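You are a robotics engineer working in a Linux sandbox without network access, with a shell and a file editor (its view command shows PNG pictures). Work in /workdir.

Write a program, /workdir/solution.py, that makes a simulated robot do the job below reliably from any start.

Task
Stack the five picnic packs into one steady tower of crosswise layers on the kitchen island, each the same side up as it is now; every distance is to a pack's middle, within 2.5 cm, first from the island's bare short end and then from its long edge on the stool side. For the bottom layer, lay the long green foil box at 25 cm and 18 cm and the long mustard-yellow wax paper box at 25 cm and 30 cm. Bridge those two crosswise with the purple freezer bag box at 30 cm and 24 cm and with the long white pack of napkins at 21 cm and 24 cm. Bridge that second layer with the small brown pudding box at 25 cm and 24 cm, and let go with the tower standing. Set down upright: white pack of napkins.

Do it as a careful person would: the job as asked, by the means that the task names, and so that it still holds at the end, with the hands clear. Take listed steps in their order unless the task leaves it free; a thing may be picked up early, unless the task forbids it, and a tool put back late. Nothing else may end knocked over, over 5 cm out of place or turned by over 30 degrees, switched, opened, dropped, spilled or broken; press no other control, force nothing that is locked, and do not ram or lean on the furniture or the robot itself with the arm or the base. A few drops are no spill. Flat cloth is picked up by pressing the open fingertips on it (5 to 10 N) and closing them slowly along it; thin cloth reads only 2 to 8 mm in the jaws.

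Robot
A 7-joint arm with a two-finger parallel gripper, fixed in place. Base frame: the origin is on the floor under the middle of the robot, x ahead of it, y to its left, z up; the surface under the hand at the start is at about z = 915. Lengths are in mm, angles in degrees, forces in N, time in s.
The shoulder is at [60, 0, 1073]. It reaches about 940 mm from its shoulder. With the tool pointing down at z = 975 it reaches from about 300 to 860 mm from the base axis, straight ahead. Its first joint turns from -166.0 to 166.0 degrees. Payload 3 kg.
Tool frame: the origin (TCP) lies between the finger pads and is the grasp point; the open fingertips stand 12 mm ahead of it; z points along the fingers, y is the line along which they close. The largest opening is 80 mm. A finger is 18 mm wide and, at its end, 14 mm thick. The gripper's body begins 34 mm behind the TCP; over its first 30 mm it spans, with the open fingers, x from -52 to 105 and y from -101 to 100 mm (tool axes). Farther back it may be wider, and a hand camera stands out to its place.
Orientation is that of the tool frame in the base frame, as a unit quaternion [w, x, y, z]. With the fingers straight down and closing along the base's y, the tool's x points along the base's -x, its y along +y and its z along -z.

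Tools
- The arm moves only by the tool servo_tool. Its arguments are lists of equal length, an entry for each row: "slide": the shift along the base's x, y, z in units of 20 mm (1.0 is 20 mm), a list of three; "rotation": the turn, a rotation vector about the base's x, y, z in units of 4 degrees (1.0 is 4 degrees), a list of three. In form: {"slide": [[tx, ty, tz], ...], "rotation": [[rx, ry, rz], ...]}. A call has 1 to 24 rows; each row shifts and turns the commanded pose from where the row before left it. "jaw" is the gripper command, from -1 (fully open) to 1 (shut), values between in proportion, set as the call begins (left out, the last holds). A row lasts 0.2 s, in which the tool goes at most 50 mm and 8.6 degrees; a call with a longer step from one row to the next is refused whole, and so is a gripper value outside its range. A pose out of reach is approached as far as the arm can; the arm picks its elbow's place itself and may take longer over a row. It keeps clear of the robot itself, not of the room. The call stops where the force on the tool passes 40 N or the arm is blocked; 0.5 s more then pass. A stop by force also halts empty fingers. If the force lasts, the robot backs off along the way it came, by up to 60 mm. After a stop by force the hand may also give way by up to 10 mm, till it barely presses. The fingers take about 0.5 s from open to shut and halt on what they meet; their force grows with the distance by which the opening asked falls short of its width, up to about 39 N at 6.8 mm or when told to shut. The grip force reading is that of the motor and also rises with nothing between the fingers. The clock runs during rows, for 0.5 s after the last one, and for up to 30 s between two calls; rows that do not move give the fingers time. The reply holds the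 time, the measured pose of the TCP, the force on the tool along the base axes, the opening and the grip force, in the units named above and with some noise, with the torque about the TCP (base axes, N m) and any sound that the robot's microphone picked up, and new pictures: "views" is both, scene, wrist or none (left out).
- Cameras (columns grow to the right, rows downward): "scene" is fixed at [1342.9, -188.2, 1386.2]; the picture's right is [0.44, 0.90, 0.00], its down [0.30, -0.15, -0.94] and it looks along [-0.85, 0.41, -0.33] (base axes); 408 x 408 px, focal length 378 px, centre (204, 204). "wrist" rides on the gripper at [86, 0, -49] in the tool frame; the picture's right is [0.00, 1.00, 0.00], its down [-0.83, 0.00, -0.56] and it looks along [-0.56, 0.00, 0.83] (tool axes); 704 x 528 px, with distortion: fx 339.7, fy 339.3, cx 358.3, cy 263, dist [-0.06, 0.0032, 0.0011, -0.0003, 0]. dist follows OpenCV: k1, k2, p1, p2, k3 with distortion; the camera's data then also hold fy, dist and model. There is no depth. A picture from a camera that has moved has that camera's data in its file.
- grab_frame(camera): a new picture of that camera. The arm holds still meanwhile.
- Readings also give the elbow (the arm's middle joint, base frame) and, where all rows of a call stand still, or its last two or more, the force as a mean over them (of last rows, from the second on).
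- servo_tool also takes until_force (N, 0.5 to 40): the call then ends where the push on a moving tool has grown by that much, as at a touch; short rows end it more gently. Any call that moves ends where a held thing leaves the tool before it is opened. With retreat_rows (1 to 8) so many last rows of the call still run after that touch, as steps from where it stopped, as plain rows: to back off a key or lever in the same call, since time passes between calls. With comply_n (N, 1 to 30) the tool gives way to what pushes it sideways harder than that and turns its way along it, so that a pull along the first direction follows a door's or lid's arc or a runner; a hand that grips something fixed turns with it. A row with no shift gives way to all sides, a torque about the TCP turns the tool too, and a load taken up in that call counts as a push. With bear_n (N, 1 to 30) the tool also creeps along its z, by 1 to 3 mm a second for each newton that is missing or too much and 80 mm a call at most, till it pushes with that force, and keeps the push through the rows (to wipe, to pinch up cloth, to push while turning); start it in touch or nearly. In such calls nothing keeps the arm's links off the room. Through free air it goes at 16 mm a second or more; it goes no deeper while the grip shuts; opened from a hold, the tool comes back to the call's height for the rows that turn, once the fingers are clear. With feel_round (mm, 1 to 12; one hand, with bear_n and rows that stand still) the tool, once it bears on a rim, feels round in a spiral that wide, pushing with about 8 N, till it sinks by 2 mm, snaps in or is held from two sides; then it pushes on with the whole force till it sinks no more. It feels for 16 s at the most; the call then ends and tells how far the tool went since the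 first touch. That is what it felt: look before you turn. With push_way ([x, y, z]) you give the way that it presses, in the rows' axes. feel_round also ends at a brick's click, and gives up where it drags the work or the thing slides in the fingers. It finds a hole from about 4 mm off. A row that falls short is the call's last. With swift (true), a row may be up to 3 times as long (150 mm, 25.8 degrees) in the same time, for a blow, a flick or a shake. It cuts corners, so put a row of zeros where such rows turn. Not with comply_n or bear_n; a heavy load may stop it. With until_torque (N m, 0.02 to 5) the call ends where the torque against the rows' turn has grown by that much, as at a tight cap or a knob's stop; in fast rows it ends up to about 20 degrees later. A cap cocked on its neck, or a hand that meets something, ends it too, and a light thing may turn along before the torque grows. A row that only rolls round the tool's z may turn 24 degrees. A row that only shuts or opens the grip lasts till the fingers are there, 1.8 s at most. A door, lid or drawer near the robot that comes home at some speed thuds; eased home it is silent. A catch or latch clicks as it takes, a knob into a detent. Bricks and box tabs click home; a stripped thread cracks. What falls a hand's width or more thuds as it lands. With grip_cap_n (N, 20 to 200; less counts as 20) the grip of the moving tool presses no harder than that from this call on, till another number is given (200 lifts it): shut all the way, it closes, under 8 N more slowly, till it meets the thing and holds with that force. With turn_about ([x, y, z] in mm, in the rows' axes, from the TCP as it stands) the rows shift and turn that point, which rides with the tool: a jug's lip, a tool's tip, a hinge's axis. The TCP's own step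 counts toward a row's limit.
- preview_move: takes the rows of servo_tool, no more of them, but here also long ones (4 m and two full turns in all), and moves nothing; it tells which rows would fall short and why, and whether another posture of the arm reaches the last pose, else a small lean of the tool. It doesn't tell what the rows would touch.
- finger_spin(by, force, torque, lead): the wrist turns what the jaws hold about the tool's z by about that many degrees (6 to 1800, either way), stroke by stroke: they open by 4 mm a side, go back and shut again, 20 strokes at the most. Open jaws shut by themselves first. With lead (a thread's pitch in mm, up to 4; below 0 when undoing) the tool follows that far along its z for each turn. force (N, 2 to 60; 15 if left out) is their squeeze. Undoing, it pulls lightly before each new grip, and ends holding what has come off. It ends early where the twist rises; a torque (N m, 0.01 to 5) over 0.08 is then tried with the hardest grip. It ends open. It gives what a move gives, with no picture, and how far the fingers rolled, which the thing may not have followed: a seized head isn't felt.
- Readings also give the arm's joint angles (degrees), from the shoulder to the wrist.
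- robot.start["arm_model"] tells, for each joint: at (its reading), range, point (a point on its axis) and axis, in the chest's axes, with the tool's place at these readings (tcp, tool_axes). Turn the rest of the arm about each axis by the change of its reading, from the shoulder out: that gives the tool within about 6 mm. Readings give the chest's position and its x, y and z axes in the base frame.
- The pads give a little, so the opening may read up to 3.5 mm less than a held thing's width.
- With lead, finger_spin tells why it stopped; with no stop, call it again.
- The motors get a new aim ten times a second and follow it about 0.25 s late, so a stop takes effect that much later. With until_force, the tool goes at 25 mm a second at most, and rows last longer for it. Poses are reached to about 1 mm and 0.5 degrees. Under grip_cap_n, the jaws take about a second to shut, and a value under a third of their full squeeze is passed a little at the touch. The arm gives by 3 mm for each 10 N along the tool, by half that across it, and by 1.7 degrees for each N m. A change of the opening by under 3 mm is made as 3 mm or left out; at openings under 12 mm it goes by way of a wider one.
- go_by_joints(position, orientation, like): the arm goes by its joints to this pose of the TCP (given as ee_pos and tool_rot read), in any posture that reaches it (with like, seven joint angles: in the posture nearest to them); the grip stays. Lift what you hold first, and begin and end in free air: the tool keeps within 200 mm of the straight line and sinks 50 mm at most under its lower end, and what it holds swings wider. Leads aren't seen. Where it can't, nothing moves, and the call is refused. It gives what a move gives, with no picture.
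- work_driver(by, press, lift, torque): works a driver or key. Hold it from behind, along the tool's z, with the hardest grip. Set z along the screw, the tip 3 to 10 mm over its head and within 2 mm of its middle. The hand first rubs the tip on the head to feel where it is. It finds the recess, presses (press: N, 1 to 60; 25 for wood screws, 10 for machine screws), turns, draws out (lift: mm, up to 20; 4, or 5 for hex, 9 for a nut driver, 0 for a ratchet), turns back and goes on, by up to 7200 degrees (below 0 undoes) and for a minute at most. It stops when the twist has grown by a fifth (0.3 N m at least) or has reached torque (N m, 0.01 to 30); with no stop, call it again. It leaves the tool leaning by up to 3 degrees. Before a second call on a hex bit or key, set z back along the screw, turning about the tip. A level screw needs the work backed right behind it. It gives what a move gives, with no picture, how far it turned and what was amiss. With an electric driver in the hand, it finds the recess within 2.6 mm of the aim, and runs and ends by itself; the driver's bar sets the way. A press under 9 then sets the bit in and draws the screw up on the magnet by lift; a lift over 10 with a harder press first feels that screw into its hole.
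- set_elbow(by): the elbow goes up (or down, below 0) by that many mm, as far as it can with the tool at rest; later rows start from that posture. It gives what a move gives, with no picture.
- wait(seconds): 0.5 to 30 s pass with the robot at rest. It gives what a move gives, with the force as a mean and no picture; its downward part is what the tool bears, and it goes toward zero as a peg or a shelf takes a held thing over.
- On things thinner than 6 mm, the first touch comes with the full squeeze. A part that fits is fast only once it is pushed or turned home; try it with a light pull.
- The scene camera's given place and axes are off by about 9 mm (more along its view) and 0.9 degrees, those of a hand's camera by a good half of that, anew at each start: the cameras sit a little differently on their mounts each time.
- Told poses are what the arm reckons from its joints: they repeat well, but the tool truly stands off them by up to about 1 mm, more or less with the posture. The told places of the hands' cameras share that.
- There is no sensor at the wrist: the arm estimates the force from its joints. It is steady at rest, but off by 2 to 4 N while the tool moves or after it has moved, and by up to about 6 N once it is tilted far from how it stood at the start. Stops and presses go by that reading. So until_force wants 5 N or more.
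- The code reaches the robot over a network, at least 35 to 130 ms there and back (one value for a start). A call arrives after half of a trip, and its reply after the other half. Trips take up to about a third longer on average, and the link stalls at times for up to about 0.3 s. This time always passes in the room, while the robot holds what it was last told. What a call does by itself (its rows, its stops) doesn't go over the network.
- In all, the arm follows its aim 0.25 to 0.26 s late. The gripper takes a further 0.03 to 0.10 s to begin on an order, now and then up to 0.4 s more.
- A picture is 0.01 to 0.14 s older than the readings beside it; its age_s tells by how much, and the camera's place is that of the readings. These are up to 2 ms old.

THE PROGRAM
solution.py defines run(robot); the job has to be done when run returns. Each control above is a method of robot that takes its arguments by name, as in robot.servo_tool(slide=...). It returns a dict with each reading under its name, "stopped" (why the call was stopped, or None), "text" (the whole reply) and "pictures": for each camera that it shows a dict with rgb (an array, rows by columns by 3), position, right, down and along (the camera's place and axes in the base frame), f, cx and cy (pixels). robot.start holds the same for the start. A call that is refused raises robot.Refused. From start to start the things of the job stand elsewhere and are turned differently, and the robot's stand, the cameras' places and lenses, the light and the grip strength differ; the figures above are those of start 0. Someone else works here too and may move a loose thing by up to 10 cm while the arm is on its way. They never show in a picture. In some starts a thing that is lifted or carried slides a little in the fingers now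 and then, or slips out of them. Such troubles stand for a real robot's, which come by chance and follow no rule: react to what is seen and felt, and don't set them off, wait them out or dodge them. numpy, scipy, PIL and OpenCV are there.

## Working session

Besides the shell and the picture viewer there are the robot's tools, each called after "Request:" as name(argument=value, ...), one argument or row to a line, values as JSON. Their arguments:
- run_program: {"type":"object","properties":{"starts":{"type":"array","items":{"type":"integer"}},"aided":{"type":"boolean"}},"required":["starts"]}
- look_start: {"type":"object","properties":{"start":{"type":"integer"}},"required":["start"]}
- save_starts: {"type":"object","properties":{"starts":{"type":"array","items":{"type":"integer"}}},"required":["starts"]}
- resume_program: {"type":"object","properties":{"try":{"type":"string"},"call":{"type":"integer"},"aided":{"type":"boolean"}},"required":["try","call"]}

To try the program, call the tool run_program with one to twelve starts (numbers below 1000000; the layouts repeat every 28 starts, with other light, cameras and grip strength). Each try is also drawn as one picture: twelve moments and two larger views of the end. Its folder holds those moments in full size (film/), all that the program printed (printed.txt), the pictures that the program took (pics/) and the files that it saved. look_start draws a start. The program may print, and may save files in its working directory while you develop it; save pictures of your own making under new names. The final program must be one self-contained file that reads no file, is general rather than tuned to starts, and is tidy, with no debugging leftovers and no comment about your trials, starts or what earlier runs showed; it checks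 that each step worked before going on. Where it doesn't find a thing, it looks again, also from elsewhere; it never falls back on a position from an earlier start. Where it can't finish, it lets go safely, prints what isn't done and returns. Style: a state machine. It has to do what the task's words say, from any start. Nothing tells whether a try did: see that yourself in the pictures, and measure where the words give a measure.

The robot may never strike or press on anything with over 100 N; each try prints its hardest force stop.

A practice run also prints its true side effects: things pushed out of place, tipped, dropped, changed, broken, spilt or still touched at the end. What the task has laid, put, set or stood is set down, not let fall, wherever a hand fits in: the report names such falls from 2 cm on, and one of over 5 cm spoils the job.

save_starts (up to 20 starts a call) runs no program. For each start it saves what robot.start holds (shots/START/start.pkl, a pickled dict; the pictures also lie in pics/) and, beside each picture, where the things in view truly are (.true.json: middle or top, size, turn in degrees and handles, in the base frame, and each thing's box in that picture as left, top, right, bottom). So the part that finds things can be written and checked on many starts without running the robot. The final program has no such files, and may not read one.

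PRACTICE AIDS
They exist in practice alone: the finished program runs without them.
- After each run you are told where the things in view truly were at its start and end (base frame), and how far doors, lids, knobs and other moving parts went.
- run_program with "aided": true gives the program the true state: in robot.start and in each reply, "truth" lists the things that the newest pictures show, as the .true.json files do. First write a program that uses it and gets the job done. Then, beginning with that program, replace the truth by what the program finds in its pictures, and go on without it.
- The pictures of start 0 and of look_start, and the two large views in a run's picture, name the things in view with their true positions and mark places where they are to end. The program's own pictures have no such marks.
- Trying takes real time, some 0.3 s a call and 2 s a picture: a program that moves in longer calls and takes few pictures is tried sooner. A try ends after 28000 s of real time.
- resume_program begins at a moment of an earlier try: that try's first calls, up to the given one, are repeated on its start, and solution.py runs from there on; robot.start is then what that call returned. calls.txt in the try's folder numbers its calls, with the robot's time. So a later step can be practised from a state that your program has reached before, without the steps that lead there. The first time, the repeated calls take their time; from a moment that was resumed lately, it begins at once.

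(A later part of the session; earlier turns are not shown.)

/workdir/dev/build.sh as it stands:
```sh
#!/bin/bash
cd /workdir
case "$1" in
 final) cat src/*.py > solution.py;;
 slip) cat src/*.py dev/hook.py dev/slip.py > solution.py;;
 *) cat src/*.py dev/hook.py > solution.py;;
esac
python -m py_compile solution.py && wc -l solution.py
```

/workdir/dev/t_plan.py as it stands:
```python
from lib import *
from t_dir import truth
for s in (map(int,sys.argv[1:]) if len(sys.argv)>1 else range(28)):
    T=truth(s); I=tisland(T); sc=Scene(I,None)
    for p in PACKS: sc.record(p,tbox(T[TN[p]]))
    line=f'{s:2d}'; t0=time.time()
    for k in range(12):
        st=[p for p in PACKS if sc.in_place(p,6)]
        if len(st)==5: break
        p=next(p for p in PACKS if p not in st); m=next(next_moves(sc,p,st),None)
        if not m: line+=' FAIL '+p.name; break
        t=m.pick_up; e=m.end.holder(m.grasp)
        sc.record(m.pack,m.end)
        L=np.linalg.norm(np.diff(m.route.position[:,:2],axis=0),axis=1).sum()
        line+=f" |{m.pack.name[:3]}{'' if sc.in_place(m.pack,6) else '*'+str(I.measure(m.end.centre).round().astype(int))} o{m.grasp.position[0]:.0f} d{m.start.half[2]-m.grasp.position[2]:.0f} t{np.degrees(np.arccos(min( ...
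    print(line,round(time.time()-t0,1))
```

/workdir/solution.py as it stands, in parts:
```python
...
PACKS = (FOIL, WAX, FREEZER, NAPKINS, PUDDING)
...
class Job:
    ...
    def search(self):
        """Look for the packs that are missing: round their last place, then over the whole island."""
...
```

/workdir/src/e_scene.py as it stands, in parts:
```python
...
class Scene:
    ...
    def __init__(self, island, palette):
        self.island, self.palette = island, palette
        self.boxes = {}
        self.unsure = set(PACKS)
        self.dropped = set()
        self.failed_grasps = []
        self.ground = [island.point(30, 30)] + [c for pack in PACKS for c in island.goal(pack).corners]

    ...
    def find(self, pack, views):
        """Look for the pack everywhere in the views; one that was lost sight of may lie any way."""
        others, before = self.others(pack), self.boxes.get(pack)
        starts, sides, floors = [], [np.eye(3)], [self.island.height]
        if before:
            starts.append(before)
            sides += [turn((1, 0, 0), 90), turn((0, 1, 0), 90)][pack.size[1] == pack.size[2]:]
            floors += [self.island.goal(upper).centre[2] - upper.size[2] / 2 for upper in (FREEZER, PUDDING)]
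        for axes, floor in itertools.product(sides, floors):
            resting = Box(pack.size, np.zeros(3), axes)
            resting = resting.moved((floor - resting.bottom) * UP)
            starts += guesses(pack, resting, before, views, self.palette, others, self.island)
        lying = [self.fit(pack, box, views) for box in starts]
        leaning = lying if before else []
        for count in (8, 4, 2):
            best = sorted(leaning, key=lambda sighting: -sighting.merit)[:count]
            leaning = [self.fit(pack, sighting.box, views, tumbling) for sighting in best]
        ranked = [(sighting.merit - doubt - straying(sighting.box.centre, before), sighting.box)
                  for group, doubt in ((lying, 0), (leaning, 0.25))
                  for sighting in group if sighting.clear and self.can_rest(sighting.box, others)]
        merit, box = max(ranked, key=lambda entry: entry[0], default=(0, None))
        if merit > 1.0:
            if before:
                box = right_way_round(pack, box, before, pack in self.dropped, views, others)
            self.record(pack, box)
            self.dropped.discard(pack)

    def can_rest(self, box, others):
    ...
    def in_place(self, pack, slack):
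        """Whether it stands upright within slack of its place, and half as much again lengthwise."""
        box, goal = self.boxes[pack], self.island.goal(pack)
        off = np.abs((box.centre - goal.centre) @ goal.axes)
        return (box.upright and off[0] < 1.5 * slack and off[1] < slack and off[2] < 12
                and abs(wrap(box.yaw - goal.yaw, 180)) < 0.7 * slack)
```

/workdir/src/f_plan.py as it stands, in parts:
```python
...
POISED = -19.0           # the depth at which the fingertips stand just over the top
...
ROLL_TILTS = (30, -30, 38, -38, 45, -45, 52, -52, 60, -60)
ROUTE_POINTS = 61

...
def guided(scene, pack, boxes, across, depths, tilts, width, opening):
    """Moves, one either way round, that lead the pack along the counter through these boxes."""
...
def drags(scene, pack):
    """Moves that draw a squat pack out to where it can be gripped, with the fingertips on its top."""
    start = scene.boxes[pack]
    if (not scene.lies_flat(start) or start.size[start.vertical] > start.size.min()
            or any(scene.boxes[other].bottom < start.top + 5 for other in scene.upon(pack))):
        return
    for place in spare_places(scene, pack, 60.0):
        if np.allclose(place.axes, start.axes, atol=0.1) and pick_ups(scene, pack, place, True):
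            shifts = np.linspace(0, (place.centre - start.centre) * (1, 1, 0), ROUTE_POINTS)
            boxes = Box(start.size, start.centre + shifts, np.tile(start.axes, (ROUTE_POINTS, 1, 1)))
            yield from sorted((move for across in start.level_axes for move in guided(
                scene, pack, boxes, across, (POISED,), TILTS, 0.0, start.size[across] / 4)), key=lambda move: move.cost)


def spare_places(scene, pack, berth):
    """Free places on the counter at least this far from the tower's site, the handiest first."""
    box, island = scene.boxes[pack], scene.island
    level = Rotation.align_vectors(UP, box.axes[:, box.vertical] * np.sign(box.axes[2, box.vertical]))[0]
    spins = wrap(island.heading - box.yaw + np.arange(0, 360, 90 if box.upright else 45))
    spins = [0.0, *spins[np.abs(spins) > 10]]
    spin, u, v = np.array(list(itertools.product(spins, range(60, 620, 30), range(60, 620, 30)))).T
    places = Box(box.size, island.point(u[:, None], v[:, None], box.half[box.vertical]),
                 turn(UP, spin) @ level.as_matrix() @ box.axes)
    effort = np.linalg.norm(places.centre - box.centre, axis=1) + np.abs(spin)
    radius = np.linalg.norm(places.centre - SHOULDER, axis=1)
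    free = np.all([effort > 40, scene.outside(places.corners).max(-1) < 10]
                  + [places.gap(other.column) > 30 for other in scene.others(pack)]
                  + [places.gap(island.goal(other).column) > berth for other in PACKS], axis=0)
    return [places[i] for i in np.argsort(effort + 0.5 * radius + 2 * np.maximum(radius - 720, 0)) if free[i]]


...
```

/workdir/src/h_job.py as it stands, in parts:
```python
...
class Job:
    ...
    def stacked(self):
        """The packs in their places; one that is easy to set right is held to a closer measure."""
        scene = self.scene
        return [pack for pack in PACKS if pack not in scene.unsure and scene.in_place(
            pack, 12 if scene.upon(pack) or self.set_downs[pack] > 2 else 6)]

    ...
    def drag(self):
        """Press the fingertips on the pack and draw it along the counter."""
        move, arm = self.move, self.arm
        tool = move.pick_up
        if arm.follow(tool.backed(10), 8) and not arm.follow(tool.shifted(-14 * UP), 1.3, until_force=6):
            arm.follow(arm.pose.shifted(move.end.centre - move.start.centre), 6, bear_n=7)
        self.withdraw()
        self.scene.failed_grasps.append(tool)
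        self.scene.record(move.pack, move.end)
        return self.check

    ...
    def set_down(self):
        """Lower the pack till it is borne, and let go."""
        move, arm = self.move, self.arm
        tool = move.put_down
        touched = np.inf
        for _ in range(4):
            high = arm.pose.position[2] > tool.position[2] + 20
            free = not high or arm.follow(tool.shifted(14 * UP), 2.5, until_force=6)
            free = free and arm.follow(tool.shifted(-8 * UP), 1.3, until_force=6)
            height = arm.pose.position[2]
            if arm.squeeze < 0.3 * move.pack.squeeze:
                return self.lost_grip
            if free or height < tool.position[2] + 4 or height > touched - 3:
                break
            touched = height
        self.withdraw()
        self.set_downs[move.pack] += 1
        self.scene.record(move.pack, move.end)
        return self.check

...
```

```bash
cd /workdir && for s in 5 4; do echo == $s; grep -v "^inspect\|^plan\|^check\|^carry\|^set_down\|^grip\|^approach\|fit \|stop.*changed by\| grip \|lost at" runs/015_start$s/trace.txt | awk '/EMULATED|lost/{f=1} f' | grep -v "short \[ *-\?[01]\.[0-9]* *-\?[01]\.[0-9]* *[5-9]\." | sed 's/ cost.*//' | cut -c1-185 | head -60; done; grep -h "preview False" runs/015*/trace.txt | cut -c1-200 | head; grep -h -A6 "^drag" runs/015*/trace.txt | grep -v "^check" | cut -c1-150 | head -40
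```

```text
== 5
   EMULATED SLIP freezer bag box 50 uv[364.3 265.4] z128 yaw-90.1 up2+2
lost_grip 142.1 pic 14
search 145.9 pic 14
      found freezer uv[363.9 268.6] z86 yaw-90.7 up2+0 err[-0.2  0.3  1. ] true tilt 2 cpu9
   move freezer bag box uv[363.9 268.6] z86 yaw-90.7 up2+0 -> uv[300. 240.] z86 yaw-90.0 up2+2 grasp[ 0.  0. 14.] tilt0 twist105>104 width55.0 open79.0
   move pack of napkins uv[150.  575.9] z38 yaw0.1 up2+0 -> uv[210. 240.] z86 yaw-90.0 up2+2 grasp[ 0.  0. 14.] tilt0 twist56>108 width36.0 open52.0
   move pudding box uv[392.9 467.5] z36 yaw-89.7 up2+0 -> uv[250. 240.] z160 yaw-0.0 up2+2 grasp[ 0.  0. 12.] tilt0 twist-58>16 width30.0 open54.0
   EMULATED SLIP pudding box 27 uv[311.8 432.4] z135 yaw-9.7 up2+2
lost_grip 270.4 pic 24
search 274.2 pic 24
      found pudding uv[320.3 377.6] z15 yaw-10.1 up1-0 err[0.5 0.  0.5] true tilt 90 cpu5
   move pudding box uv[320.3 377.6] z15 yaw-10.1 up1-0 -> uv[330. 450.] z15 yaw-10.1 up1-0 grasp[  0. -34. -24.] tilt30 twist110>116 width0.0 open21.25
drag 297.9 pic 28
   short [ 1.5 -1.9 10. ] [-119.3, -28.5, 118.9, 113.3, 49.3, 80.7, -147.6]
   short [ -7.5   9.9 -20.6] [-131.2, -38.6, 123.6, 101.8, 53.2, 86.2, -151.3]
search 318.1 pic 29
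      found pudding uv[325.8 385.7] z15 yaw-9.8 up1-0 err[0.3 0.  0.8] true tilt 90 cpu4
   move pudding box uv[325.8 385.7] z15 yaw-9.8 up1-0 -> uv[330. 450.] z15 yaw-9.8 up1-0 grasp[ -0. -34. -24.] tilt30 twist-69>-64 width0.0 open21.25
drag 342.5 pic 33
   short [ 1.2 -2.2  9.8] [-109.4, -55.1, 97.1, 108.8, 69.6, 101.3, 22.9]
   short [ -7.6   9.9 -21.2] [-120.3, -58.0, 102.6, 100.4, 70.8, 101.8, 22.0]
search 360.4 pic 34
      found pudding uv[327.9 388.2] z15 yaw-9.9 up1-0 err[ 0.3 -0.   0.5] true tilt 90 cpu4
   move pudding box uv[327.9 388.2] z15 yaw-9.9 up1-0 -> uv[330. 450.] z15 yaw-9.9 up1-0 grasp[  0. -34. -24.] tilt15 twist111>116 width0.0 open21.25
drag 382.5 pic 38
   short [ -2.6   3.1 -14.1] [-121.7, -34.6, 119.7, 108.5, 45.0, 70.6, -146.8]
search 402.6 pic 39
      found pudding uv[330.2 400.2] z15 yaw-9.4 up1-0 err[-0.1  0.  -0.3] true tilt 90 cpu5
   move freezer bag box uv[299.7 241.2] z86 yaw-89.8 up2+2 -> uv[ 90. 480.] z38 yaw-89.8 up2+0 grasp[ 0.  0. 14.] tilt2 twist-75>-34 width55.0 open71.0
   move pudding box uv[330.3 400.1] z15 yaw-9.2 up1-0 -> uv[360. 480.] z15 yaw-9.2 up1-0 grasp[ 8. -1. -0.] tilt0 twist20>25 width72.0 open80.0
   move freezer bag box uv[ 89.6 480.8] z38 yaw-90.1 up2+0 -> uv[300. 240.] z86 yaw-90.0 up2+2 grasp[ 0.  0. 14.] tilt0 twist-34>-76 width55.0 open71.0
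   move pudding box uv[360.3 480.1] z15 yaw-9.1 up1-0 -> uv[360. 480.] z15 yaw-135.0 up1-0 grasp[-0. -1.  0.] tilt0 twist26>80 width72.0 open80.0
   move pudding box uv[360.2 480.3] z15 yaw-135.0 up1-0 -> uv[400.9 439.6] z43 yaw-45.0 up0-0 grasp[-16.  -7.   0.] tilt30 twist81>74 width72.0 open80.0
   move pudding box uv[400.4 440.3] z43 yaw-43.7 up0-0 -> uv[390. 450.] z42 yaw45.0 up0-0 grasp[-18.   0.   0.] tilt0 twist-14>76 width30.0 open54.0
   move pudding box uv[390.3 450.9] z42 yaw43.4 up0-0 -> uv[447.3 396.9] z36 yaw43.4 up2+0 grasp[-18.   0.  24.] tilt45 twist77>66 width30.0 open54.0
   move pudding box uv[447.5 396.8] z36 yaw43.4 up2+0 -> uv[250. 240.] z160 yaw-0.0 up2+2 grasp[ 0.  0. 12.] tilt0 twist68>16 width30.0 open54.0
review 718.5 pic 65
== 4
   EMULATED SLIP freezer bag box 46 uv[405.9 239.7] z128 yaw-90.2 up2+2
lost_grip 161.3 pic 17
search 165.1 pic 17
      found freezer uv[456.7 239.8] z28 yaw-92.7 up1+0 err[-0.9  0.5 -0.8] true tilt 90 cpu9
   move freezer bag box uv[456.7 239.8] z28 yaw-92.7 up1+0 -> uv[480. 180.] z28 yaw-92.7 up1+0 grasp[0. 4. 0.] tilt0 twist98>93 width75.0 open80.0
   move freezer bag box uv[479.6 181. ] z28 yaw-92.8 up1+0 -> uv[473.  313.3] z105 yaw-2.8 up0+0 grasp[88.  4.  0.] tilt60 twist85>105 width75.0 open80.0
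   move freezer bag box uv[473.6 308.7] z105 yaw-2.4 up0+0 -> uv[480. 300.] z105 yaw-90.0 up0+0 grasp[81.  0.  0.] tilt0 twist14>-74 width55.0 open79.0
   move freezer bag box uv[481.  298.3] z105 yaw-89.0 up0+0 -> uv[478.6 155.8] z38 yaw-89.0 up2+0 grasp[86.  0. 24.] tilt30 twist109>86 width55.0 open79.0
   move freezer bag box uv[478.8 155.9] z38 yaw-88.6 up2+0 -> uv[300. 240.] z86 yaw-90.0 up2+2 grasp[ 0.  0. 14.] tilt0 twist95>105 width55.0 open79.0
   move pack of napkins uv[285.4 554.8] z38 yaw0.0 up2+0 -> uv[210. 240.] z86 yaw-90.0 up2+2 grasp[ 0.  0. 14.] tilt0 twist45>108 width36.0 open52.0
   EMULATED SLIP pack of napkins 36 uv[163.4 442.4] z122 yaw-112.3 up2+2
lost_grip 381.2 pic 36
search 385.2 pic 36
      found pack of uv[206.7 464.2] z18 yaw-113.7 up1+0 err[-1.6  0.  -0.6] true tilt 90 cpu7
   move pack of napkins uv[206.7 464.2] z18 yaw-113.7 up1+0 -> uv[150. 480.] z18 yaw-135.0 up1+0 grasp[-16.  -1.   0.] tilt0 twist112>97 width75.0 open80.0
   move pack of napkins uv[148.6 480.8] z18 yaw-134.8 up1+0 -> uv[249.4 379.3] z125 yaw-44.8 up0-0 grasp[-80.   4.   0.] tilt30 twist105>78 width75.0 open80.0
   short [ 0.6 -0.1 11.2] [-17.5, 3.3, 51.2, 115.9, -49.7, 101.4, -47.6]
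search 470.3 pic 44
      found pack of uv[248.7 378.8] z125 yaw-45.6 up0-0 err[-0.  -0.6 -0.7] true tilt 90 cpu7
   move pack of napkins uv[248.7 378.8] z125 yaw-45.6 up0-0 -> uv[ 90. 390.] z125 yaw0.0 up0-0 grasp[-101.    0.   -0.] tilt0 twist77>-42 width75.0 open80.0
   short [ 0.1  1.7 18. ] [-50.6, -47.1, 36.3, 139.7, 25.6, 82.0, 17.2]
   short [ 0.2  2.  17.9] [-50.5, -47.1, 36.3, 139.7, 25.5, 82.0, 17.3]
   move pack of napkins uv[ 95.4 395.1] z125 yaw-2.7 up0-0 -> uv[480. 150.] z125 yaw-90.0 up0-0 grasp[-101.    0.    0.] tilt0 twist45>-87 width36.0 open60.0
search 560.2 pic 52
      found pack of uv[479.  148.1] z125 yaw-84.8 up0-0 err[ 0.   1.3 -1. ] true tilt 90 cpu7
   move pack of napkins uv[479.  148.1] z125 yaw-84.8 up0-0 -> uv[450. 120.] z125 yaw-84.8 up0-0 grasp[-101.    0.   -0.] tilt0 twist98>95 width36.0 open60.0
search 607.3 pic 57
      found pack of uv[449.6 121. ] z125 yaw-84.3 up0-0 err[-0.   1.2 -2.1] true tilt 90 cpu7
   move pack of napkins uv[449.6 121. ] z125 yaw-84.3 up0-0 -> uv[465.7 282.7] z38 yaw-84.3 up2+0 grasp[-101.   -0.   24.] tilt60 twist93>118 width36.0 open60.0
   move pack of napkins uv[464.5 280.9] z38 yaw-84.8 up2+0 -> uv[210. 240.] z86 yaw-90.0 up2+2 grasp[ 0.  0. 14.] tilt0 twist110>108 width36.0 open52.0
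   move pudding box uv[329.2 476.7] z36 yaw-88.9 up2+0 -> uv[250. 240.] z160 yaw-0.0 up2+2 grasp[ 0.  0. 12.] tilt0 twist-52>17 width30.0 open54.0
   EMULATED SLIP pudding box 43 uv[279.5 331. ] z202 yaw0.0 up2+2
lost_grip 732.7 pic 67
search 736.5 pic 67
      found pudding uv[278.  333.1] z154 yaw0.6 up2+1 err[-0.6 -1.6 -2. ] true tilt 2 cpu4
   move pudding box uv[278.  333.1] z154 yaw0.6 up2+1 -> uv[250. 240.] z160 yaw0.0 up2+2 grasp[ 0.  0. 12.] tilt1 twist27>17 width30.0 open54.0
   short [ 1.  -0.3 20.5] [-101.7, 34.6, 136.8, 135.1, -21.3, 73.2, 2.0]
   short [-0.1  0.1 18.9] [-101.6, 34.7, 136.8, 135.4, -21.5, 73.0, 2.7]
review 780.6 pic 72
drag 287.1 pic 29
   stop 292.9 stopped in row 15: the force on the tool changed by as much  [597.9, 97.1, 957.3] [-2.4, 1.2, 4.5] 21.1 0.0
   short [ 0.5 -0.7  7.3] [-15.4, 9.2, 26.0, 126.0, -5.8, 46.0, -120.9]
      fit pudding 1 uv[271.3 479.7] z15 yaw0.7 up1-0 moved 1.3 1.10 1.04 err[-1.  -0.   0.7]
inspect 306.5 pic 30
      fit pudding 1 uv[271.2 479.7] z15 yaw0.7 up1-0 moved 0.0 1.08 1.03 err[-1.1 -0.   0.7]
--
drag 352.4 pic 35
   stop 358.4 stopped in row 16: the force on the tool changed by as much  [536.6, 98.0, 958.7] [-0.6, 0.8, 0.9] 21.7 0.1
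   short [ 1.4 -0.6  8.7] [4.6, 3.1, 3.5, 131.1, 13.9, 55.7, -136.4]
   short [-1.8  0.4 -7.7] [-2.0, 11.6, -1.5, 120.4, 11.7, 60.0, -146.1]
      fit pudding 1 uv[276.6 449. ] z15 yaw0.2 up1-0 moved 31.7 1.09 1.05 err[-0.  -0.   0.4]
inspect 374.4 pic 36
--
drag 297.9 pic 28
   stop 303.6 stopped in row 14: the force on the tool changed by as much  [586.0, 132.9, 960.0] [1.2, -0.2, 1.2] 21.5 0.0
   short [ 1.5 -1.9 10. ] [-119.3, -28.5, 118.9, 113.3, 49.3, 80.7, -147.6]
   short [ -7.5   9.9 -20.6] [-131.2, -38.6, 123.6, 101.8, 53.2, 86.2, -151.3]
      fit pudding 1 uv[315.9 447.8] z15 yaw-7.7 up1-0 moved 14.3 0.30 0.03 
inspect 318.1 pic 29
--
drag 342.5 pic 33
   stop 347.9 stopped in row 13: the force on the tool changed by as much  [595.8, 131.0, 959.8] [1.0, -1.0, 1.1] 21.8 0.1
   short [ 1.2 -2.2  9.8] [-109.4, -55.1, 97.1, 108.8, 69.6, 101.3, 22.9]
   short [ -7.6   9.9 -21.2] [-120.3, -58.0, 102.6, 100.4, 70.8, 101.8, 22.0]
      fit pudding 1 uv[318.2 449.7] z15 yaw-6.9 up1-0 moved 11.8 0.31 0.07 
inspect 360.4 pic 34
--
drag 382.5 pic 38
   stop 388.7 stopped in row 16: the force on the tool changed by as much  [597.8, 132.0, 959.0] [0.8, 0.0, 1.3] 21.2 0.0
   short [ 0.4 -0.7  9. ] [-109.9, -26.9, 114.8, 117.1, 41.4, 66.4, -141.5]
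   short [ -2.6   3.1 -14.1] [-121.7, -34.6, 119.7, 108.5, 45.0, 70.6, -146.8]
      fit pudding 1 uv[320.1 461.7] z15 yaw-9.9 up1-0 moved 15.4 0.30 0.03 
inspect 402.6 pic 39
```

```bash
cd /workdir && python - <<'E'
p='src/f_plan.py'; s=open(p).read()
old=s[s.index("            yield from sorted((move for across in start.level_axes"):s.index("def spare_places")]
new='''            moves = [move for across in start.level_axes
                     for move in guided(scene, pack, boxes, across, (POISED,), PRESS_TILTS, 0.0, start.half[across] / 2)]
            yield from sorted(moves, key=lambda move: move.cost)


'''
s=s.replace(old,new)
s=s.replace("ROUTE_POINTS = 61","PRESS_TILTS = (0, 5, -5, 10, -10)\nROUTE_POINTS = 61")
open(p,'w').write(s)
p='src/e_scene.py'; s=open(p).read()
s=s.replace("            self.dropped.discard(pack)\n","")
s=s.replace("        self.dropped = set()\n","        self.dropped = set()     # slipped out of the fingers and not set down by hand since\n")
open(p,'w').write(s)
p='src/h_job.py'; s=open(p).read()
s=s.replace('''        return [pack for pack in PACKS if pack not in scene.unsure and scene.in_place(''','''        return [pack for pack in PACKS if pack not in scene.unsure | scene.dropped and scene.in_place(''')
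s=s.replace('''        self.set_downs[move.pack] += 1
''','''        self.set_downs[move.pack] += 1
        self.scene.dropped.discard(move.pack)
''')
s=s.replace("bear_n=7","bear_n=8")
open(p,'w').write(s)
E
dev/build.sh final; awk 'length>120{print FILENAME":"FNR": "length}' src/*.py; python -m pyflakes solution.py 2>&1 | head; sed -n '76,200p' src/b_camera.py; cat src/c_island.py; sed -n '/^def guided/,$p' src/f_plan.py
```

```text
1481 solution.py
src/f_plan.py:209: 121
python3.13: No module named pyflakes

# ---------------------------------------------------------------- the counter

def grain_map(view, grid):
    """The fine pattern that the view shows on a level grid, and where it shows it."""
    pixels = view.project(grid)
    grey = np.log(view.rgb.astype(np.float32).mean(2) + 10)
    steep = (view.position[2] - grid[..., 2]) > 0.5 * np.linalg.norm(grid - view.position, axis=-1)
    seen = ((sample(view.clear, pixels) > 0.99) & steep).astype(np.float32)
    flat = sample(grey, pixels) * seen
    fine = blur(flat, 0.8) / (blur(seen, 0.8) + 1e-6) - blur(flat, 4) / (blur(seen, 4) + 1e-6)
    return np.tanh(fine / 0.06) * seen, seen > 0


def peak_offset(three):
    curve = three[0] - 2 * three[1] + three[2]
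    return 0.5 * (three[0] - three[2]) / curve if curve < 0 else 0.0


def match_grain(views, centre):
    """Spots of the counter as pairs of views see them: (view, other view, place, other place)."""
    step, patch, search = 2.0, 16, 11
    grid = level_grid(centre, 600, step)
    maps = [grain_map(view, grid) for view in views]
    wide = patch + search
    spots = range(wide, len(grid) - wide, 22)
    matches = []
    for (i, (one, one_seen)), (j, (two, two_seen)) in itertools.combinations(enumerate(maps), 2):
        for row, col in itertools.product(spots, spots):
            small = np.s_[row - patch:row + patch + 1, col - patch:col + patch + 1]
            large = np.s_[row - wide:row + wide + 1, col - wide:col + wide + 1]
            if not (one_seen[small].all() and two_seen[large].all()):
                continue
            likeness = cv2.matchTemplate(two[large], one[small], cv2.TM_CCOEFF_NORMED)
            _, best, _, (x, y) = cv2.minMaxLoc(likeness)
            if best > 0.6 and 0 < min(x, y) and max(x, y) < 2 * search:
                shift = (x - search + peak_offset(likeness[y, x - 1:x + 2]),
                         y - search + peak_offset(likeness[y - 1:y + 2, x]), 0.0)
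                matches.append((i, j, grid[row, col], grid[row, col] + step * np.array(shift)))
    return matches


def calibrate(views, centre):
    """The camera's mount error and the counter's height, from the grain in several views."""
    matches = match_grain(views, centre)
    if len(matches) < 40:
        return None
    first, second, here, there = (np.array(column) for column in zip(*matches))
    origins = np.array([view.position for view in views])
    frames = np.array([view.axes for view in views])
    rays = [np.einsum("nij,ni->nj", frames[k], p - origins[k]) for k, p in ((first, here), (second, there))]
    doubt = np.array([0.5, 0.5, 0.5, 4.0, 4.0, 8.0, 5.0])

    def misfit(unknowns):
        origin, frame = (np.array(column) for column in zip(*(v.mounted(unknowns) for v in views)))
        height = COUNTER_HEIGHT + unknowns[6:].sum()
        hits = []
        for k, ray in zip((first, second), rays):
            run = np.einsum("nij,nj->ni", frame[k], ray)
            hits.append(origin[k, :2] + run[:, :2] * ((height - origin[k, 2]) / run[:, 2])[:, None])
        return np.concatenate([(hits[0] - hits[1]).ravel(), unknowns / doubt[:len(unknowns)]])

    def solve(unknowns, loss):
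        return least_squares(misfit, unknowns, loss=loss, f_scale=0.7, x_scale=doubt[:len(unknowns)]).x

    unknowns = solve(solve(np.zeros(7), "soft_l1"), "cauchy")
    if abs(unknowns[6]) < 8:  # closer to the told height than the pictures can tell
        unknowns = solve(unknowns[:6], "cauchy")
    agreeing = np.hypot(*misfit(unknowns)[:-len(unknowns)].reshape(-1, 2).T) < 1.5
    return (unknowns[:6], COUNTER_HEIGHT + unknowns[6:].sum()) if agreeing.sum() >= 40 else None


def grain_agreement(views, grid):
    """How well the views agree on the grid: above zero on the counter, below zero off it."""
    maps = [grain_map(view, grid) for view in views]
    total = np.zeros(grid.shape[:2], np.float32)
    count = total.copy()
    for (one, one_seen), (two, two_seen) in itertools.combinations(maps, 2):
        both = (one_seen & two_seen).astype(np.float32)
        power = blur(one * one * both, 3) * blur(two * two * both, 3)
        total += both * (blur(one * two * both, 3) / np.sqrt(power + 1e-4) - 0.45)
        count += both
    return total / np.maximum(count, 1)


def rough_island(views, centre):
    """The quarter of the plane, with the robot before its short end, that holds the counter."""
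    grid = level_grid(centre, 750, 2.0)
    score = grain_agreement(views, grid)
    points, score = grid[::2, ::2].reshape(-1, 3), blur(score, 1)[::2, ::2].ravel()
    points, score = points[score != 0], score[score != 0]
    step, cells = 4.0, 300
    best, found = 0.0, None
    for heading in bearing(centre) + np.arange(-60.0, 100.0):
        frame = Island(centre[2] * UP - 500 * way(heading - 90), heading)
        index = np.floor(frame.measure(points) / step).astype(int)
        inside = ((index >= 0) & (index < cells)).all(1)
        table = np.bincount(index[inside] @ (cells, 1), score[inside], cells * cells)
        beyond = table.reshape(cells, cells)[::-1, ::-1].cumsum(0).cumsum(1)[::-1, ::-1]
        cell = np.unravel_index(np.argmax(beyond), beyond.shape)
        if beyond[cell] > best:
            best, found = beyond[cell], Island(frame.point(*step * np.array(cell)), heading)
    return found


def edge_strength(views, start, along, outward):
    """How strong a border the views show beside a line: rows along it, columns 1 mm across."""
    distances = np.arange(60.0, 700.0, 2.0)
    points = start + distances[:, None, None] * along + np.arange(-60.0, 61.0)[:, None] * outward
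    total = np.zeros(points.shape[:2], np.float32)
    for view in views:
        pixels = view.project(points)
        colour = sample(np.log(view.rgb.astype(np.float32) + 10), pixels)
        change = np.gradient(cv2.GaussianBlur(colour, (0, 0), sigmaX=1.0, sigmaY=4.0), axis=1)
        seen = cv2.erode(sample(view.clear, pixels), np.ones((17, 7), np.uint8)) > 0.99
        total += np.tanh(np.linalg.norm(change, axis=2) / 0.08) * seen
    return distances, total


def find_island(views, centre):
    """The island with both of its edges placed on the borders that the views show."""
    rough = rough_island(views, centre)
    if rough is None:
        return None
    inward, across = way(rough.heading), way(rough.heading - 90)
    edges = (edge_strength(views, rough.corner, across, -inward),
             edge_strength(views, rough.corner, inward, -across))
    shifts = np.arange(-30.0, 30.1, 0.5)
    fits = []
    for twist in np.arange(-4.0, 4.01, 0.1):
        profiles = []
        for sign, (distances, strength) in zip((-1, 1), edges):
            columns = 60 + shifts[:, None] + sign * np.radians(twist) * (distances - 300)
            rows = np.broadcast_to(np.arange(len(distances)), columns.shape)
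            profiles.append(sample(strength, np.stack([columns, rows], -1)).mean(1))
        contrast = min(profile.max() / (np.median(profile) + 1e-3) for profile in profiles)
        fits.append((sum(profile.max() for profile in profiles), twist, contrast,
                     *(shifts[np.argmax(profile)] for profile in profiles)))
    _, twist, contrast, end_shift, side_shift = max(fits)
    if contrast < 1.5:
        return None
    swing = 300 * np.radians(twist)
    return Island(rough.point(-end_shift - swing, -side_shift + swing), rough.heading + twist)
def guided(scene, pack, boxes, across, depths, tilts, width, opening):
    """Moves, one either way round, that lead the pack along the counter through these boxes."""
    gaps = np.array([boxes.gap(other) for other in scene.others(pack)])
    if scene.outside(boxes.corners).max() > 10 or (gaps < np.minimum(gaps[:, :1] - 1, 15)).any():
        return []
    _, grasps, costs = top_grasps(boxes[0], across, np.inf, depths, tilts)
    for stage, weight in ((-1, 1), (0, 1), (15, 0.25), (30, 0.25), (45, 0.25)):
        costs = costs + weight * awkwardness(scene, pack, boxes[stage], grasps, opening)
        grasps, costs = grasps[np.isfinite(costs)], costs[np.isfinite(costs)]
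        if not len(costs):
            return []
    _, firsts = np.unique(grasps.axes[np.argsort(costs), across, 1] > 0, return_index=True)
    return [Move(pack, boxes[0], boxes[-1], grasps[index], grasps[index], width, opening, costs[index],
                 boxes.holder(grasps[index]).shifted(3 * UP)) for index in np.argsort(costs)[firsts]]


def rolls(scene, pack, start):
    """Moves that tip a fallen pack a quarter turn over a bottom edge: onto its end, then upright."""
    across = 2 if start.vertical == 1 else 1
    width, along = start.size[across], 3 - across - start.vertical
    moves = []
    for ahead in (start.axes[:, along], -start.axes[:, along]) if scene.lies_flat(start) else ():
        edge = start.centre + start.half[along] * ahead - start.half[start.vertical] * UP
        turns = turn(unit(np.cross(UP, ahead)), np.linspace(0, 90, ROUTE_POINTS))
        boxes = Box(start.size, edge + turns @ (start.centre - edge), turns @ start.axes)
        if start.vertical != 0 or boxes[-1].upright:
            moves += guided(scene, pack, boxes, across, DEPTHS, ROLL_TILTS, width, min(width + 24, FULL_OPENING))
    return sorted(moves, key=lambda move: move.cost)


def drags(scene, pack):
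    """Moves that draw a squat pack out to where it can be gripped, with the fingertips on its top."""
    start = scene.boxes[pack]
    if (not scene.lies_flat(start) or start.size[start.vertical] > start.size.min()
            or any(scene.boxes[other].bottom < start.top + 5 for other in scene.upon(pack))):
        return
    for place in spare_places(scene, pack, 60.0):
        if np.allclose(place.axes, start.axes, atol=0.1) and pick_ups(scene, pack, place, True):
            shifts = np.linspace(0, (place.centre - start.centre) * (1, 1, 0), ROUTE_POINTS)
            boxes = Box(start.size, start.centre + shifts, np.tile(start.axes, (ROUTE_POINTS, 1, 1)))
            moves = [move for across in start.level_axes
                     for move in guided(scene, pack, boxes, across, (POISED,), PRESS_TILTS, 0.0, start.half[across] / 2)]
            yield from sorted(moves, key=lambda move: move.cost)


def spare_places(scene, pack, berth):
    """Free places on the counter at least this far from the tower's site, the handiest first."""
    box, island = scene.boxes[pack], scene.island
    level = Rotation.align_vectors(UP, box.axes[:, box.vertical] * np.sign(box.axes[2, box.vertical]))[0]
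    spins = wrap(island.heading - box.yaw + np.arange(0, 360, 90 if box.upright else 45))
    spins = [0.0, *spins[np.abs(spins) > 10]]
    spin, u, v = np.array(list(itertools.product(spins, range(60, 620, 30), range(60, 620, 30)))).T
    places = Box(box.size, island.point(u[:, None], v[:, None], box.half[box.vertical]),
                 turn(UP, spin) @ level.as_matrix() @ box.axes)
    effort = np.linalg.norm(places.centre - box.centre, axis=1) + np.abs(spin)
    radius = np.linalg.norm(places.centre - SHOULDER, axis=1)
    free = np.all([effort > 40, scene.outside(places.corners).max(-1) < 10]
                  + [places.gap(other.column) > 30 for other in scene.others(pack)]
                  + [places.gap(island.goal(other).column) > berth for other in PACKS], axis=0)
    return [places[i] for i in np.argsort(effort + 0.5 * radius + 2 * np.maximum(radius - 720, 0)) if free[i]]


def asides(scene, pack, suits=lambda place: True, berth=30.0):
    """Moves that take the pack to a spare place that suits."""
    places = itertools.islice(filter(suits, spare_places(scene, pack, berth)), 25)
    yield from carries(scene, pack, ([place] for place in places))


def clearings(scene, pack, movable, reach=HAND_ROOM):
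    """Moves that take a neighbour, or one of its neighbours, away from the pack."""
    box = scene.boxes[pack]
    rest = [other for other in movable if other is not pack]
    near = sorted((other for other in rest if box.gap(scene.boxes[other]) < reach and not scene.upon(other)),
                  key=lambda other: box.gap(scene.boxes[other]))
    for other in near:
        yield from asides(scene, other, lambda place: box.gap(place) > reach + 10)
    for other in near:
        yield from clearings(scene, other, rest)


def next_moves(scene, pack, stacked):
    """Moves toward having the pack in the tower, the best first; the tower is undone only at need."""
    box, goal = scene.boxes[pack], scene.island.goal(pack)
    goals = goal, goal.moved(0, turn(goal.axes[:, 2], 180))
    loose = [other for other in PACKS if other not in stacked]
    in_the_way = scene.upon(pack) + [
        other for other in PACKS if other is not pack and scene.boxes[other].gap(goal.column) < 8
        and (other in loose or other.layer > pack.layer) and pack is loose[0] and box.upright]

    def handy(place):
        holds = pick_ups(scene, pack, place, pack.layer > 0)
        return any(grips(scene, pack, place, holds, end) for end in goals)

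    if not box.upright and (scene.upon(pack) or not pick_ups(scene, pack, box, False)):
        yield from drags(scene, pack)
    if in_the_way:
        pack = in_the_way[0]
        while scene.upon(pack):
            pack = scene.upon(pack)[0]
        yield from asides(scene, pack)
    elif pack is not loose[0]:
        yield from asides(scene, pack, berth=HAND_ROOM)
    elif box.upright:
        yield from carries(scene, pack, [goals])
        yield from asides(scene, pack, handy)
    else:
        yield from rolls(scene, pack, box)
        yield from asides(scene, pack, lambda place: rolls(scene, pack, place), berth=-np.inf)
    yield from clearings(scene, pack, loose)
    yield from clearings(scene, pack, [other for other in PACKS if other.layer], 1.5 * HAND_ROOM)
```

```bash
cd /workdir && python - <<'E'
p='src/f_plan.py'; s=open(p).read()
s=s.replace('''            moves = [move for across in start.level_axes
                     for move in guided(scene, pack, boxes, across, (POISED,), PRESS_TILTS, 0.0, start.half[across] / 2)]
''','''            moves = []
            for across in start.level_axes:
                moves += guided(scene, pack, boxes, across, (POISED,), PRESS_TILTS, 0.0, start.size[across] / 4)
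''')
open(p,'w').write(s)
E
dev/build.sh final; awk 'length>120{print FILENAME":"FNR": "length}' src/*.py; ls runs/015_start10; python - <<'E'
import ast,re
s=open('/workdir/solution.py').read(); t=ast.parse(s)
names=set()
for n in ast.walk(t):
    if isinstance(n,(ast.FunctionDef,ast.ClassDef)): names.add(n.name)
    if isinstance(n,ast.alias): names.add(n.asname or n.name)
    if isinstance(n,ast.Name) and isinstance(n.ctx,ast.Store): names.add(n.id)
    if isinstance(n,ast.arg): names.add(n.arg)
print('used once:',[n for n in names if len(re.findall(r'\b'+n+r'\b',s))<2])
print([l for l in s.splitlines() if re.search(r'open\(|truth|pickle|json',l)])
E
cd dev && (python t_plan.py $(seq 0 13) > /tmp/p1.txt & python t_plan.py $(seq 14 27) > /tmp/p2.txt; wait; cat /tmp/p1.txt /tmp/p2.txt | grep -c "pud o"; grep -h "FAIL\|\*" /tmp/p1.txt /tmp/p2.txt | cut -c1-250)
```

```text
1482 solution.py
calls.txt
film
film.png
island.json
log.json
pics
printed.txt
solution.py
trace.txt
used once: []
[]
28
12 |foi o0 d24 t0 s24 w-1>5 h10 |wax o0 d19 t0 s24 w9>20 h22 |fre*[480 450] o-48 d24 t0 s24 w-63>-69 h10 |fre o0 d24 t0 s24 w115>102 h90 |pac o0 d24 t0 s16 w38>104 h91 |pud o0 d24 t0 s24 w-64>13 h165 8.6
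18 |foi o0 d24 t0 s24 w4>14 h10 |wax o128 d-1 t0 s24 w21>35 h10 |fre*[480 270] o-88 d24 t10 s24 w113>99 h10 |fre o0 d24 t0 s24 w106>109 h90 |pac o0 d24 t0 s16 w43>112 h91 |pud o0 d24 t0 s24 w-60>21 h165 10.7
20 |foi o0 d24 t0 s24 w10>15 h10 |wax o0 d19 t0 s24 w17>30 h25 |fre*[540 360] o-88 d24 t0 s24 w-64>-74 h10 |fre o0 d24 t0 s24 w-67>-70 h90 |pac o0 d24 t0 s16 w53>115 h91 |pud o0 d24 t0 s24 w-57>23 h165 3.3
```

Request:
run_program(
  starts=[1008,1009,1010,1011,1012,1013,1014,1015,1016,1017,1018,1019],
)

```text
start 1008: the program ran to its end; ended at 241 s after 116 calls; force stops 0; side effects: none; picture: runs/016_start1008/film.png
truly, at the start (base frame, mm): aluminum foil box middle [573.0, 502.0, 940.0], turned -135.0 degrees; island end top [573.0, 219.0, 915.0], turned -135.0 degrees; wax paper box middle [690.0, 403.0, 937.0], turned -135.0 degrees; freezer bags box middle [817.0, 178.0, 952.0], turned -45.0 degrees; pack of napkins middle [664.0, -74.0, 952.0], turned -135.0 degrees; pudding box middle [686.0, 171.0, 951.0], turned -45.0 degrees
truly, at the end (base frame, mm): aluminum foil box middle [380.0, 244.0, 940.0], turned -135.0 degrees; island end top [573.0, 219.0, 915.0], turned -135.0 degrees; wax paper box middle [468.0, 159.0, 937.0], turned -135.0 degrees; freezer bags box middle [460.0, 237.0, 1001.0], turned -45.0 degrees; pack of napkins middle [394.0, 174.0, 1001.0], turned -44.0 degrees; pudding box middle [424.0, 202.0, 1075.0], turned 45.0 degrees
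The tower stands.

start 1009: the program ran to its end; ended at 243 s after 115 calls; force stops 0; side effects: none; picture: runs/016_start1009/film.png
truly, at the start (base frame, mm): aluminum foil box middle [533.0, 530.0, 940.0], turned -135.0 degrees; island end top [573.0, 290.0, 915.0], turned -135.0 degrees; wax paper box middle [678.0, 479.0, 937.0], turned -135.0 degrees; freezer bags box middle [753.0, 262.0, 952.0], turned -45.0 degrees; pack of napkins middle [578.0, -57.0, 952.0], turned -135.0 degrees; pudding box middle [582.0, 129.0, 951.0], turned -45.0 degrees
truly, at the end (base frame, mm): aluminum foil box middle [382.0, 314.0, 940.0], turned -135.0 degrees; island end top [573.0, 290.0, 915.0], turned -135.0 degrees; wax paper box middle [466.0, 227.0, 937.0], turned -135.0 degrees; freezer bags box middle [460.0, 305.0, 1001.0], turned -45.0 degrees; pack of napkins middle [396.0, 242.0, 1001.0], turned -46.0 degrees; pudding box middle [424.0, 271.0, 1075.0], turned -135.0 degrees
The tower stands.

start 1010: the program ran to its end; ended at 239 s after 115 calls; force stops 0; side effects: none; picture: runs/016_start1010/film.png
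truly, at the start (base frame, mm): aluminum foil box middle [473.0, 439.0, 940.0], turned -135.0 degrees; island end top [537.0, 184.0, 915.0], turned -135.0 degrees; wax paper box middle [629.0, 375.0, 937.0], turned -135.0 degrees; freezer bags box middle [714.0, 163.0, 952.0], turned -45.0 degrees; pack of napkins middle [551.0, -184.0, 952.0], turned -135.0 degrees; pudding box middle [592.0, 86.0, 951.0], turned -45.0 degrees
truly, at the end (base frame, mm): aluminum foil box middle [348.0, 208.0, 940.0], turned -135.0 degrees; island end top [537.0, 184.0, 915.0], turned -135.0 degrees; wax paper box middle [434.0, 123.0, 937.0], turned -135.0 degrees; freezer bags box middle [426.0, 202.0, 1001.0], turned -45.0 degrees; pack of napkins middle [364.0, 137.0, 1001.0], turned -45.0 degrees; pudding box middle [392.0, 166.0, 1075.0], turned -135.0 degrees
The tower stands.

start 1011: the program ran to its end; ended at 234 s after 114 calls; force stops 0; side effects: none; picture: runs/016_start1011/film.png
truly, at the start (base frame, mm): aluminum foil box middle [508.0, 542.0, 940.0], turned -135.0 degrees; island end top [608.0, 255.0, 915.0], turned -135.0 degrees; wax paper box middle [700.0, 445.0, 937.0], turned -135.0 degrees; freezer bags box middle [813.0, 205.0, 952.0], turned -45.0 degrees; pack of napkins middle [640.0, -50.0, 952.0], turned -135.0 degrees; pudding box middle [708.0, 165.0, 951.0], turned -45.0 degrees
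truly, at the end (base frame, mm): aluminum foil box middle [416.0, 279.0, 940.0], turned -135.0 degrees; island end top [608.0, 255.0, 915.0], turned -135.0 degrees; wax paper box middle [500.0, 195.0, 937.0], turned -135.0 degrees; freezer bags box middle [495.0, 271.0, 1001.0], turned -45.0 degrees; pack of napkins middle [431.0, 207.0, 1001.0], turned -45.0 degrees; pudding box middle [458.0, 237.0, 1075.0], turned 45.0 degrees
The tower stands.

start 1012: the program ran to its end; ended at 238 s after 117 calls; force stops 0; side effects: none; picture: runs/016_start1012/film.png
truly, at the start (base frame, mm): aluminum foil box middle [573.0, 502.0, 940.0], turned -135.0 degrees; island end top [573.0, 219.0, 915.0], turned -135.0 degrees; wax paper box middle [700.0, 382.0, 937.0], turned -135.0 degrees; freezer bags box middle [800.0, 186.0, 952.0], turned -45.0 degrees; pack of napkins middle [672.0, 1.0, 952.0], turned -135.0 degrees; pudding box middle [649.0, 89.0, 951.0], turned -45.0 degrees
truly, at the end (base frame, mm): aluminum foil box middle [383.0, 245.0, 940.0], turned -135.0 degrees; island end top [573.0, 219.0, 915.0], turned -135.0 degrees; wax paper box middle [467.0, 159.0, 937.0], turned -135.0 degrees; freezer bags box middle [461.0, 235.0, 1001.0], turned -45.0 degrees; pack of napkins middle [398.0, 172.0, 1001.0], turned -45.0 degrees; pudding box middle [424.0, 201.0, 1075.0], turned 45.0 degrees
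The tower stands.

start 1013: the program ran to its end; ended at 604 s after 300 calls; force stops 0; side effects: none; picture: runs/016_start1013/film.png
truly, at the start (base frame, mm): aluminum foil box middle [573.0, 502.0, 940.0], turned -135.0 degrees; island end top [573.0, 219.0, 915.0], turned -135.0 degrees; wax paper box middle [727.0, 373.0, 937.0], turned -135.0 degrees; freezer bags box middle [819.0, 194.0, 952.0], turned -45.0 degrees; pack of napkins middle [590.0, -107.0, 952.0], turned -135.0 degrees; pudding box middle [686.0, 143.0, 951.0], turned -45.0 degrees
truly, at the end (base frame, mm): aluminum foil box middle [383.0, 245.0, 940.0], turned -135.0 degrees; island end top [573.0, 219.0, 915.0], turned -135.0 degrees; wax paper box middle [467.0, 159.0, 937.0], turned -135.0 degrees; freezer bags box middle [461.0, 236.0, 1001.0], turned -45.0 degrees; pack of napkins middle [395.0, 174.0, 1001.0], turned -45.0 degrees; pudding box middle [425.0, 201.0, 1075.0], turned -135.0 degrees
The pudding box slipped out of the fingers.
The tower stands.

start 1014: the program ran to its end; ended at 245 s after 122 calls; force stops 0; side effects: none; picture: runs/016_start1014/film.png
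truly, at the start (base frame, mm): aluminum foil box middle [5.0, 702.0, 940.0], turned -90.0 degrees; island end top [250.0, 560.0, 915.0], turned -90.0 degrees; wax paper box middle [198.0, 767.0, 937.0], turned -90.0 degrees; freezer bags box middle [409.0, 649.0, 952.0], turned 0.0 degrees; pack of napkins middle [481.0, 366.0, 952.0], turned -90.0 degrees; pudding box middle [343.0, 541.0, 951.0], turned 0.0 degrees
truly, at the end (base frame, mm): aluminum foil box middle [99.0, 442.0, 940.0], turned -90.0 degrees; island end top [250.0, 560.0, 915.0], turned -90.0 degrees; wax paper box middle [219.0, 440.0, 937.0], turned -90.0 degrees; freezer bags box middle [160.0, 492.0, 1001.0], turned 0.0 degrees; pack of napkins middle [161.0, 402.0, 1001.0], turned 0.0 degrees; pudding box middle [159.0, 441.0, 1075.0], turned -90.0 degrees
The tower stands.

start 1015: the program ran to its end; ended at 395 s after 195 calls; force stops 0; side effects: none; picture: runs/016_start1015/film.png
truly, at the start (base frame, mm): aluminum foil box middle [511.0, 457.0, 940.0], turned -135.0 degrees; island end top [573.0, 219.0, 915.0], turned -135.0 degrees; wax paper box middle [706.0, 390.0, 937.0], turned -135.0 degrees; freezer bags box middle [738.0, 190.0, 952.0], turned -45.0 degrees; pack of napkins middle [609.0, 2.0, 952.0], turned -135.0 degrees; pudding box middle [585.0, 106.0, 951.0], turned -45.0 degrees; bread roll middle [758.0, -235.0, 962.0]; coupon book middle [728.0, -255.0, 937.0], turned -151.0 degrees; crossword book middle [753.0, -237.0, 921.0], turned -147.0 degrees
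truly, at the end (base frame, mm): aluminum foil box middle [381.0, 245.0, 940.0], turned -135.0 degrees; island end top [573.0, 219.0, 915.0], turned -135.0 degrees; wax paper box middle [467.0, 159.0, 937.0], turned -135.0 degrees; freezer bags box middle [461.0, 237.0, 1001.0], turned -45.0 degrees; pack of napkins middle [397.0, 173.0, 1001.0], turned -45.0 degrees; pudding box middle [423.0, 202.0, 1075.0], turned -135.0 degrees
The freezer bag box slipped out of the fingers.
The tower stands.

start 1016: the program ran to its end; ended at 245 s after 118 calls; force stops 0; side effects: none; picture: runs/016_start1016/film.png
truly, at the start (base frame, mm): aluminum foil box middle [539.0, 399.0, 940.0], turned -135.0 degrees; island end top [537.0, 184.0, 915.0], turned -135.0 degrees; wax paper box middle [655.0, 377.0, 937.0], turned -135.0 degrees; freezer bags box middle [708.0, 174.0, 952.0], turned -45.0 degrees; pack of napkins middle [558.0, -134.0, 952.0], turned -135.0 degrees; pudding box middle [613.0, 156.0, 951.0], turned -45.0 degrees; bread roll middle [723.0, -270.0, 962.0]; coupon book middle [693.0, -290.0, 937.0], turned -151.0 degrees; crossword book middle [718.0, -272.0, 921.0], turned -147.0 degrees; lid middle [898.0, -106.0, 1158.0], turned -135.0 degrees
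truly, at the end (base frame, mm): aluminum foil box middle [348.0, 210.0, 940.0], turned -135.0 degrees; island end top [537.0, 184.0, 915.0], turned -135.0 degrees; wax paper box middle [433.0, 124.0, 937.0], turned -135.0 degrees; freezer bags box middle [427.0, 203.0, 1001.0], turned -45.0 degrees; pack of napkins middle [365.0, 137.0, 1001.0], turned -45.0 degrees; pudding box middle [390.0, 167.0, 1075.0], turned 45.0 degrees
The tower stands.

start 1017: the program ran to its end; ended at 233 s after 116 calls; force stops 0; side effects: none; picture: runs/016_start1017/film.png
truly, at the start (base frame, mm): aluminum foil box middle [562.0, 484.0, 940.0], turned -135.0 degrees; island end top [573.0, 290.0, 915.0], turned -135.0 degrees; wax paper box middle [695.0, 456.0, 937.0], turned -135.0 degrees; freezer bags box middle [735.0, 258.0, 952.0], turned -45.0 degrees; pack of napkins middle [583.0, 3.0, 952.0], turned -135.0 degrees; pudding box middle [646.0, 206.0, 951.0], turned -45.0 degrees; bread roll middle [758.0, -164.0, 962.0]; coupon book middle [728.0, -184.0, 937.0], turned -151.0 degrees; crossword book middle [753.0, -166.0, 921.0], turned -147.0 degrees
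truly, at the end (base frame, mm): aluminum foil box middle [383.0, 313.0, 940.0], turned -135.0 degrees; island end top [573.0, 290.0, 915.0], turned -135.0 degrees; wax paper box middle [467.0, 227.0, 937.0], turned -135.0 degrees; freezer bags box middle [460.0, 305.0, 1001.0], turned -45.0 degrees; pack of napkins middle [393.0, 244.0, 1001.0], turned -46.0 degrees; pudding box middle [424.0, 270.0, 1075.0], turned 45.0 degrees
The tower stands.

start 1018: the program ran to its end; ended at 594 s after 301 calls; force stops 0; side effects: none; picture: runs/016_start1018/film.png
truly, at the start (base frame, mm): aluminum foil box middle [114.0, 645.0, 940.0], turned -90.0 degrees; island end top [250.0, 510.0, 915.0], turned -90.0 degrees; wax paper box middle [278.0, 732.0, 937.0], turned -90.0 degrees; freezer bags box middle [430.0, 620.0, 952.0], turned 0.0 degrees; pack of napkins middle [508.0, 444.0, 952.0], turned -90.0 degrees; pudding box middle [413.0, 507.0, 951.0], turned 0.0 degrees
truly, at the end (base frame, mm): aluminum foil box middle [98.0, 395.0, 940.0], turned -90.0 degrees; island end top [250.0, 510.0, 915.0], turned -90.0 degrees; wax paper box middle [218.0, 393.0, 937.0], turned -90.0 degrees; freezer bags box middle [161.0, 444.0, 1001.0], turned 0.0 degrees; pack of napkins middle [161.0, 353.0, 1001.0], turned 0.0 degrees; pudding box middle [159.0, 395.0, 1075.0], turned 90.0 degrees
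The pudding box slipped out of the fingers.
The pudding box slipped out of the fingers.
The tower stands.

start 1019: the program ran to its end; ended at 269 s after 132 calls; force stops 0; side effects: none; picture: runs/016_start1019/film.png
truly, at the start (base frame, mm): aluminum foil box middle [559.0, 426.0, 940.0], turned -135.0 degrees; island end top [573.0, 219.0, 915.0], turned -135.0 degrees; wax paper box middle [665.0, 410.0, 937.0], turned -135.0 degrees; freezer bags box middle [748.0, 173.0, 952.0], turned -45.0 degrees; pack of napkins middle [540.0, -106.0, 952.0], turned -135.0 degrees; pudding box middle [669.0, 123.0, 951.0], turned -45.0 degrees; coupon book middle [728.0, -254.0, 937.0], turned -151.0 degrees; bread roll middle [758.0, -235.0, 962.0]
truly, at the end (base frame, mm): aluminum foil box middle [381.0, 244.0, 940.0], turned -135.0 degrees; island end top [573.0, 219.0, 915.0], turned -135.0 degrees; wax paper box middle [468.0, 160.0, 937.0], turned -135.0 degrees; freezer bags box middle [461.0, 237.0, 1001.0], turned -45.0 degrees; pack of napkins middle [397.0, 173.0, 1001.0], turned -45.0 degrees; pudding box middle [425.0, 202.0, 1074.0], turned 45.0 degrees
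The tower stands.
```

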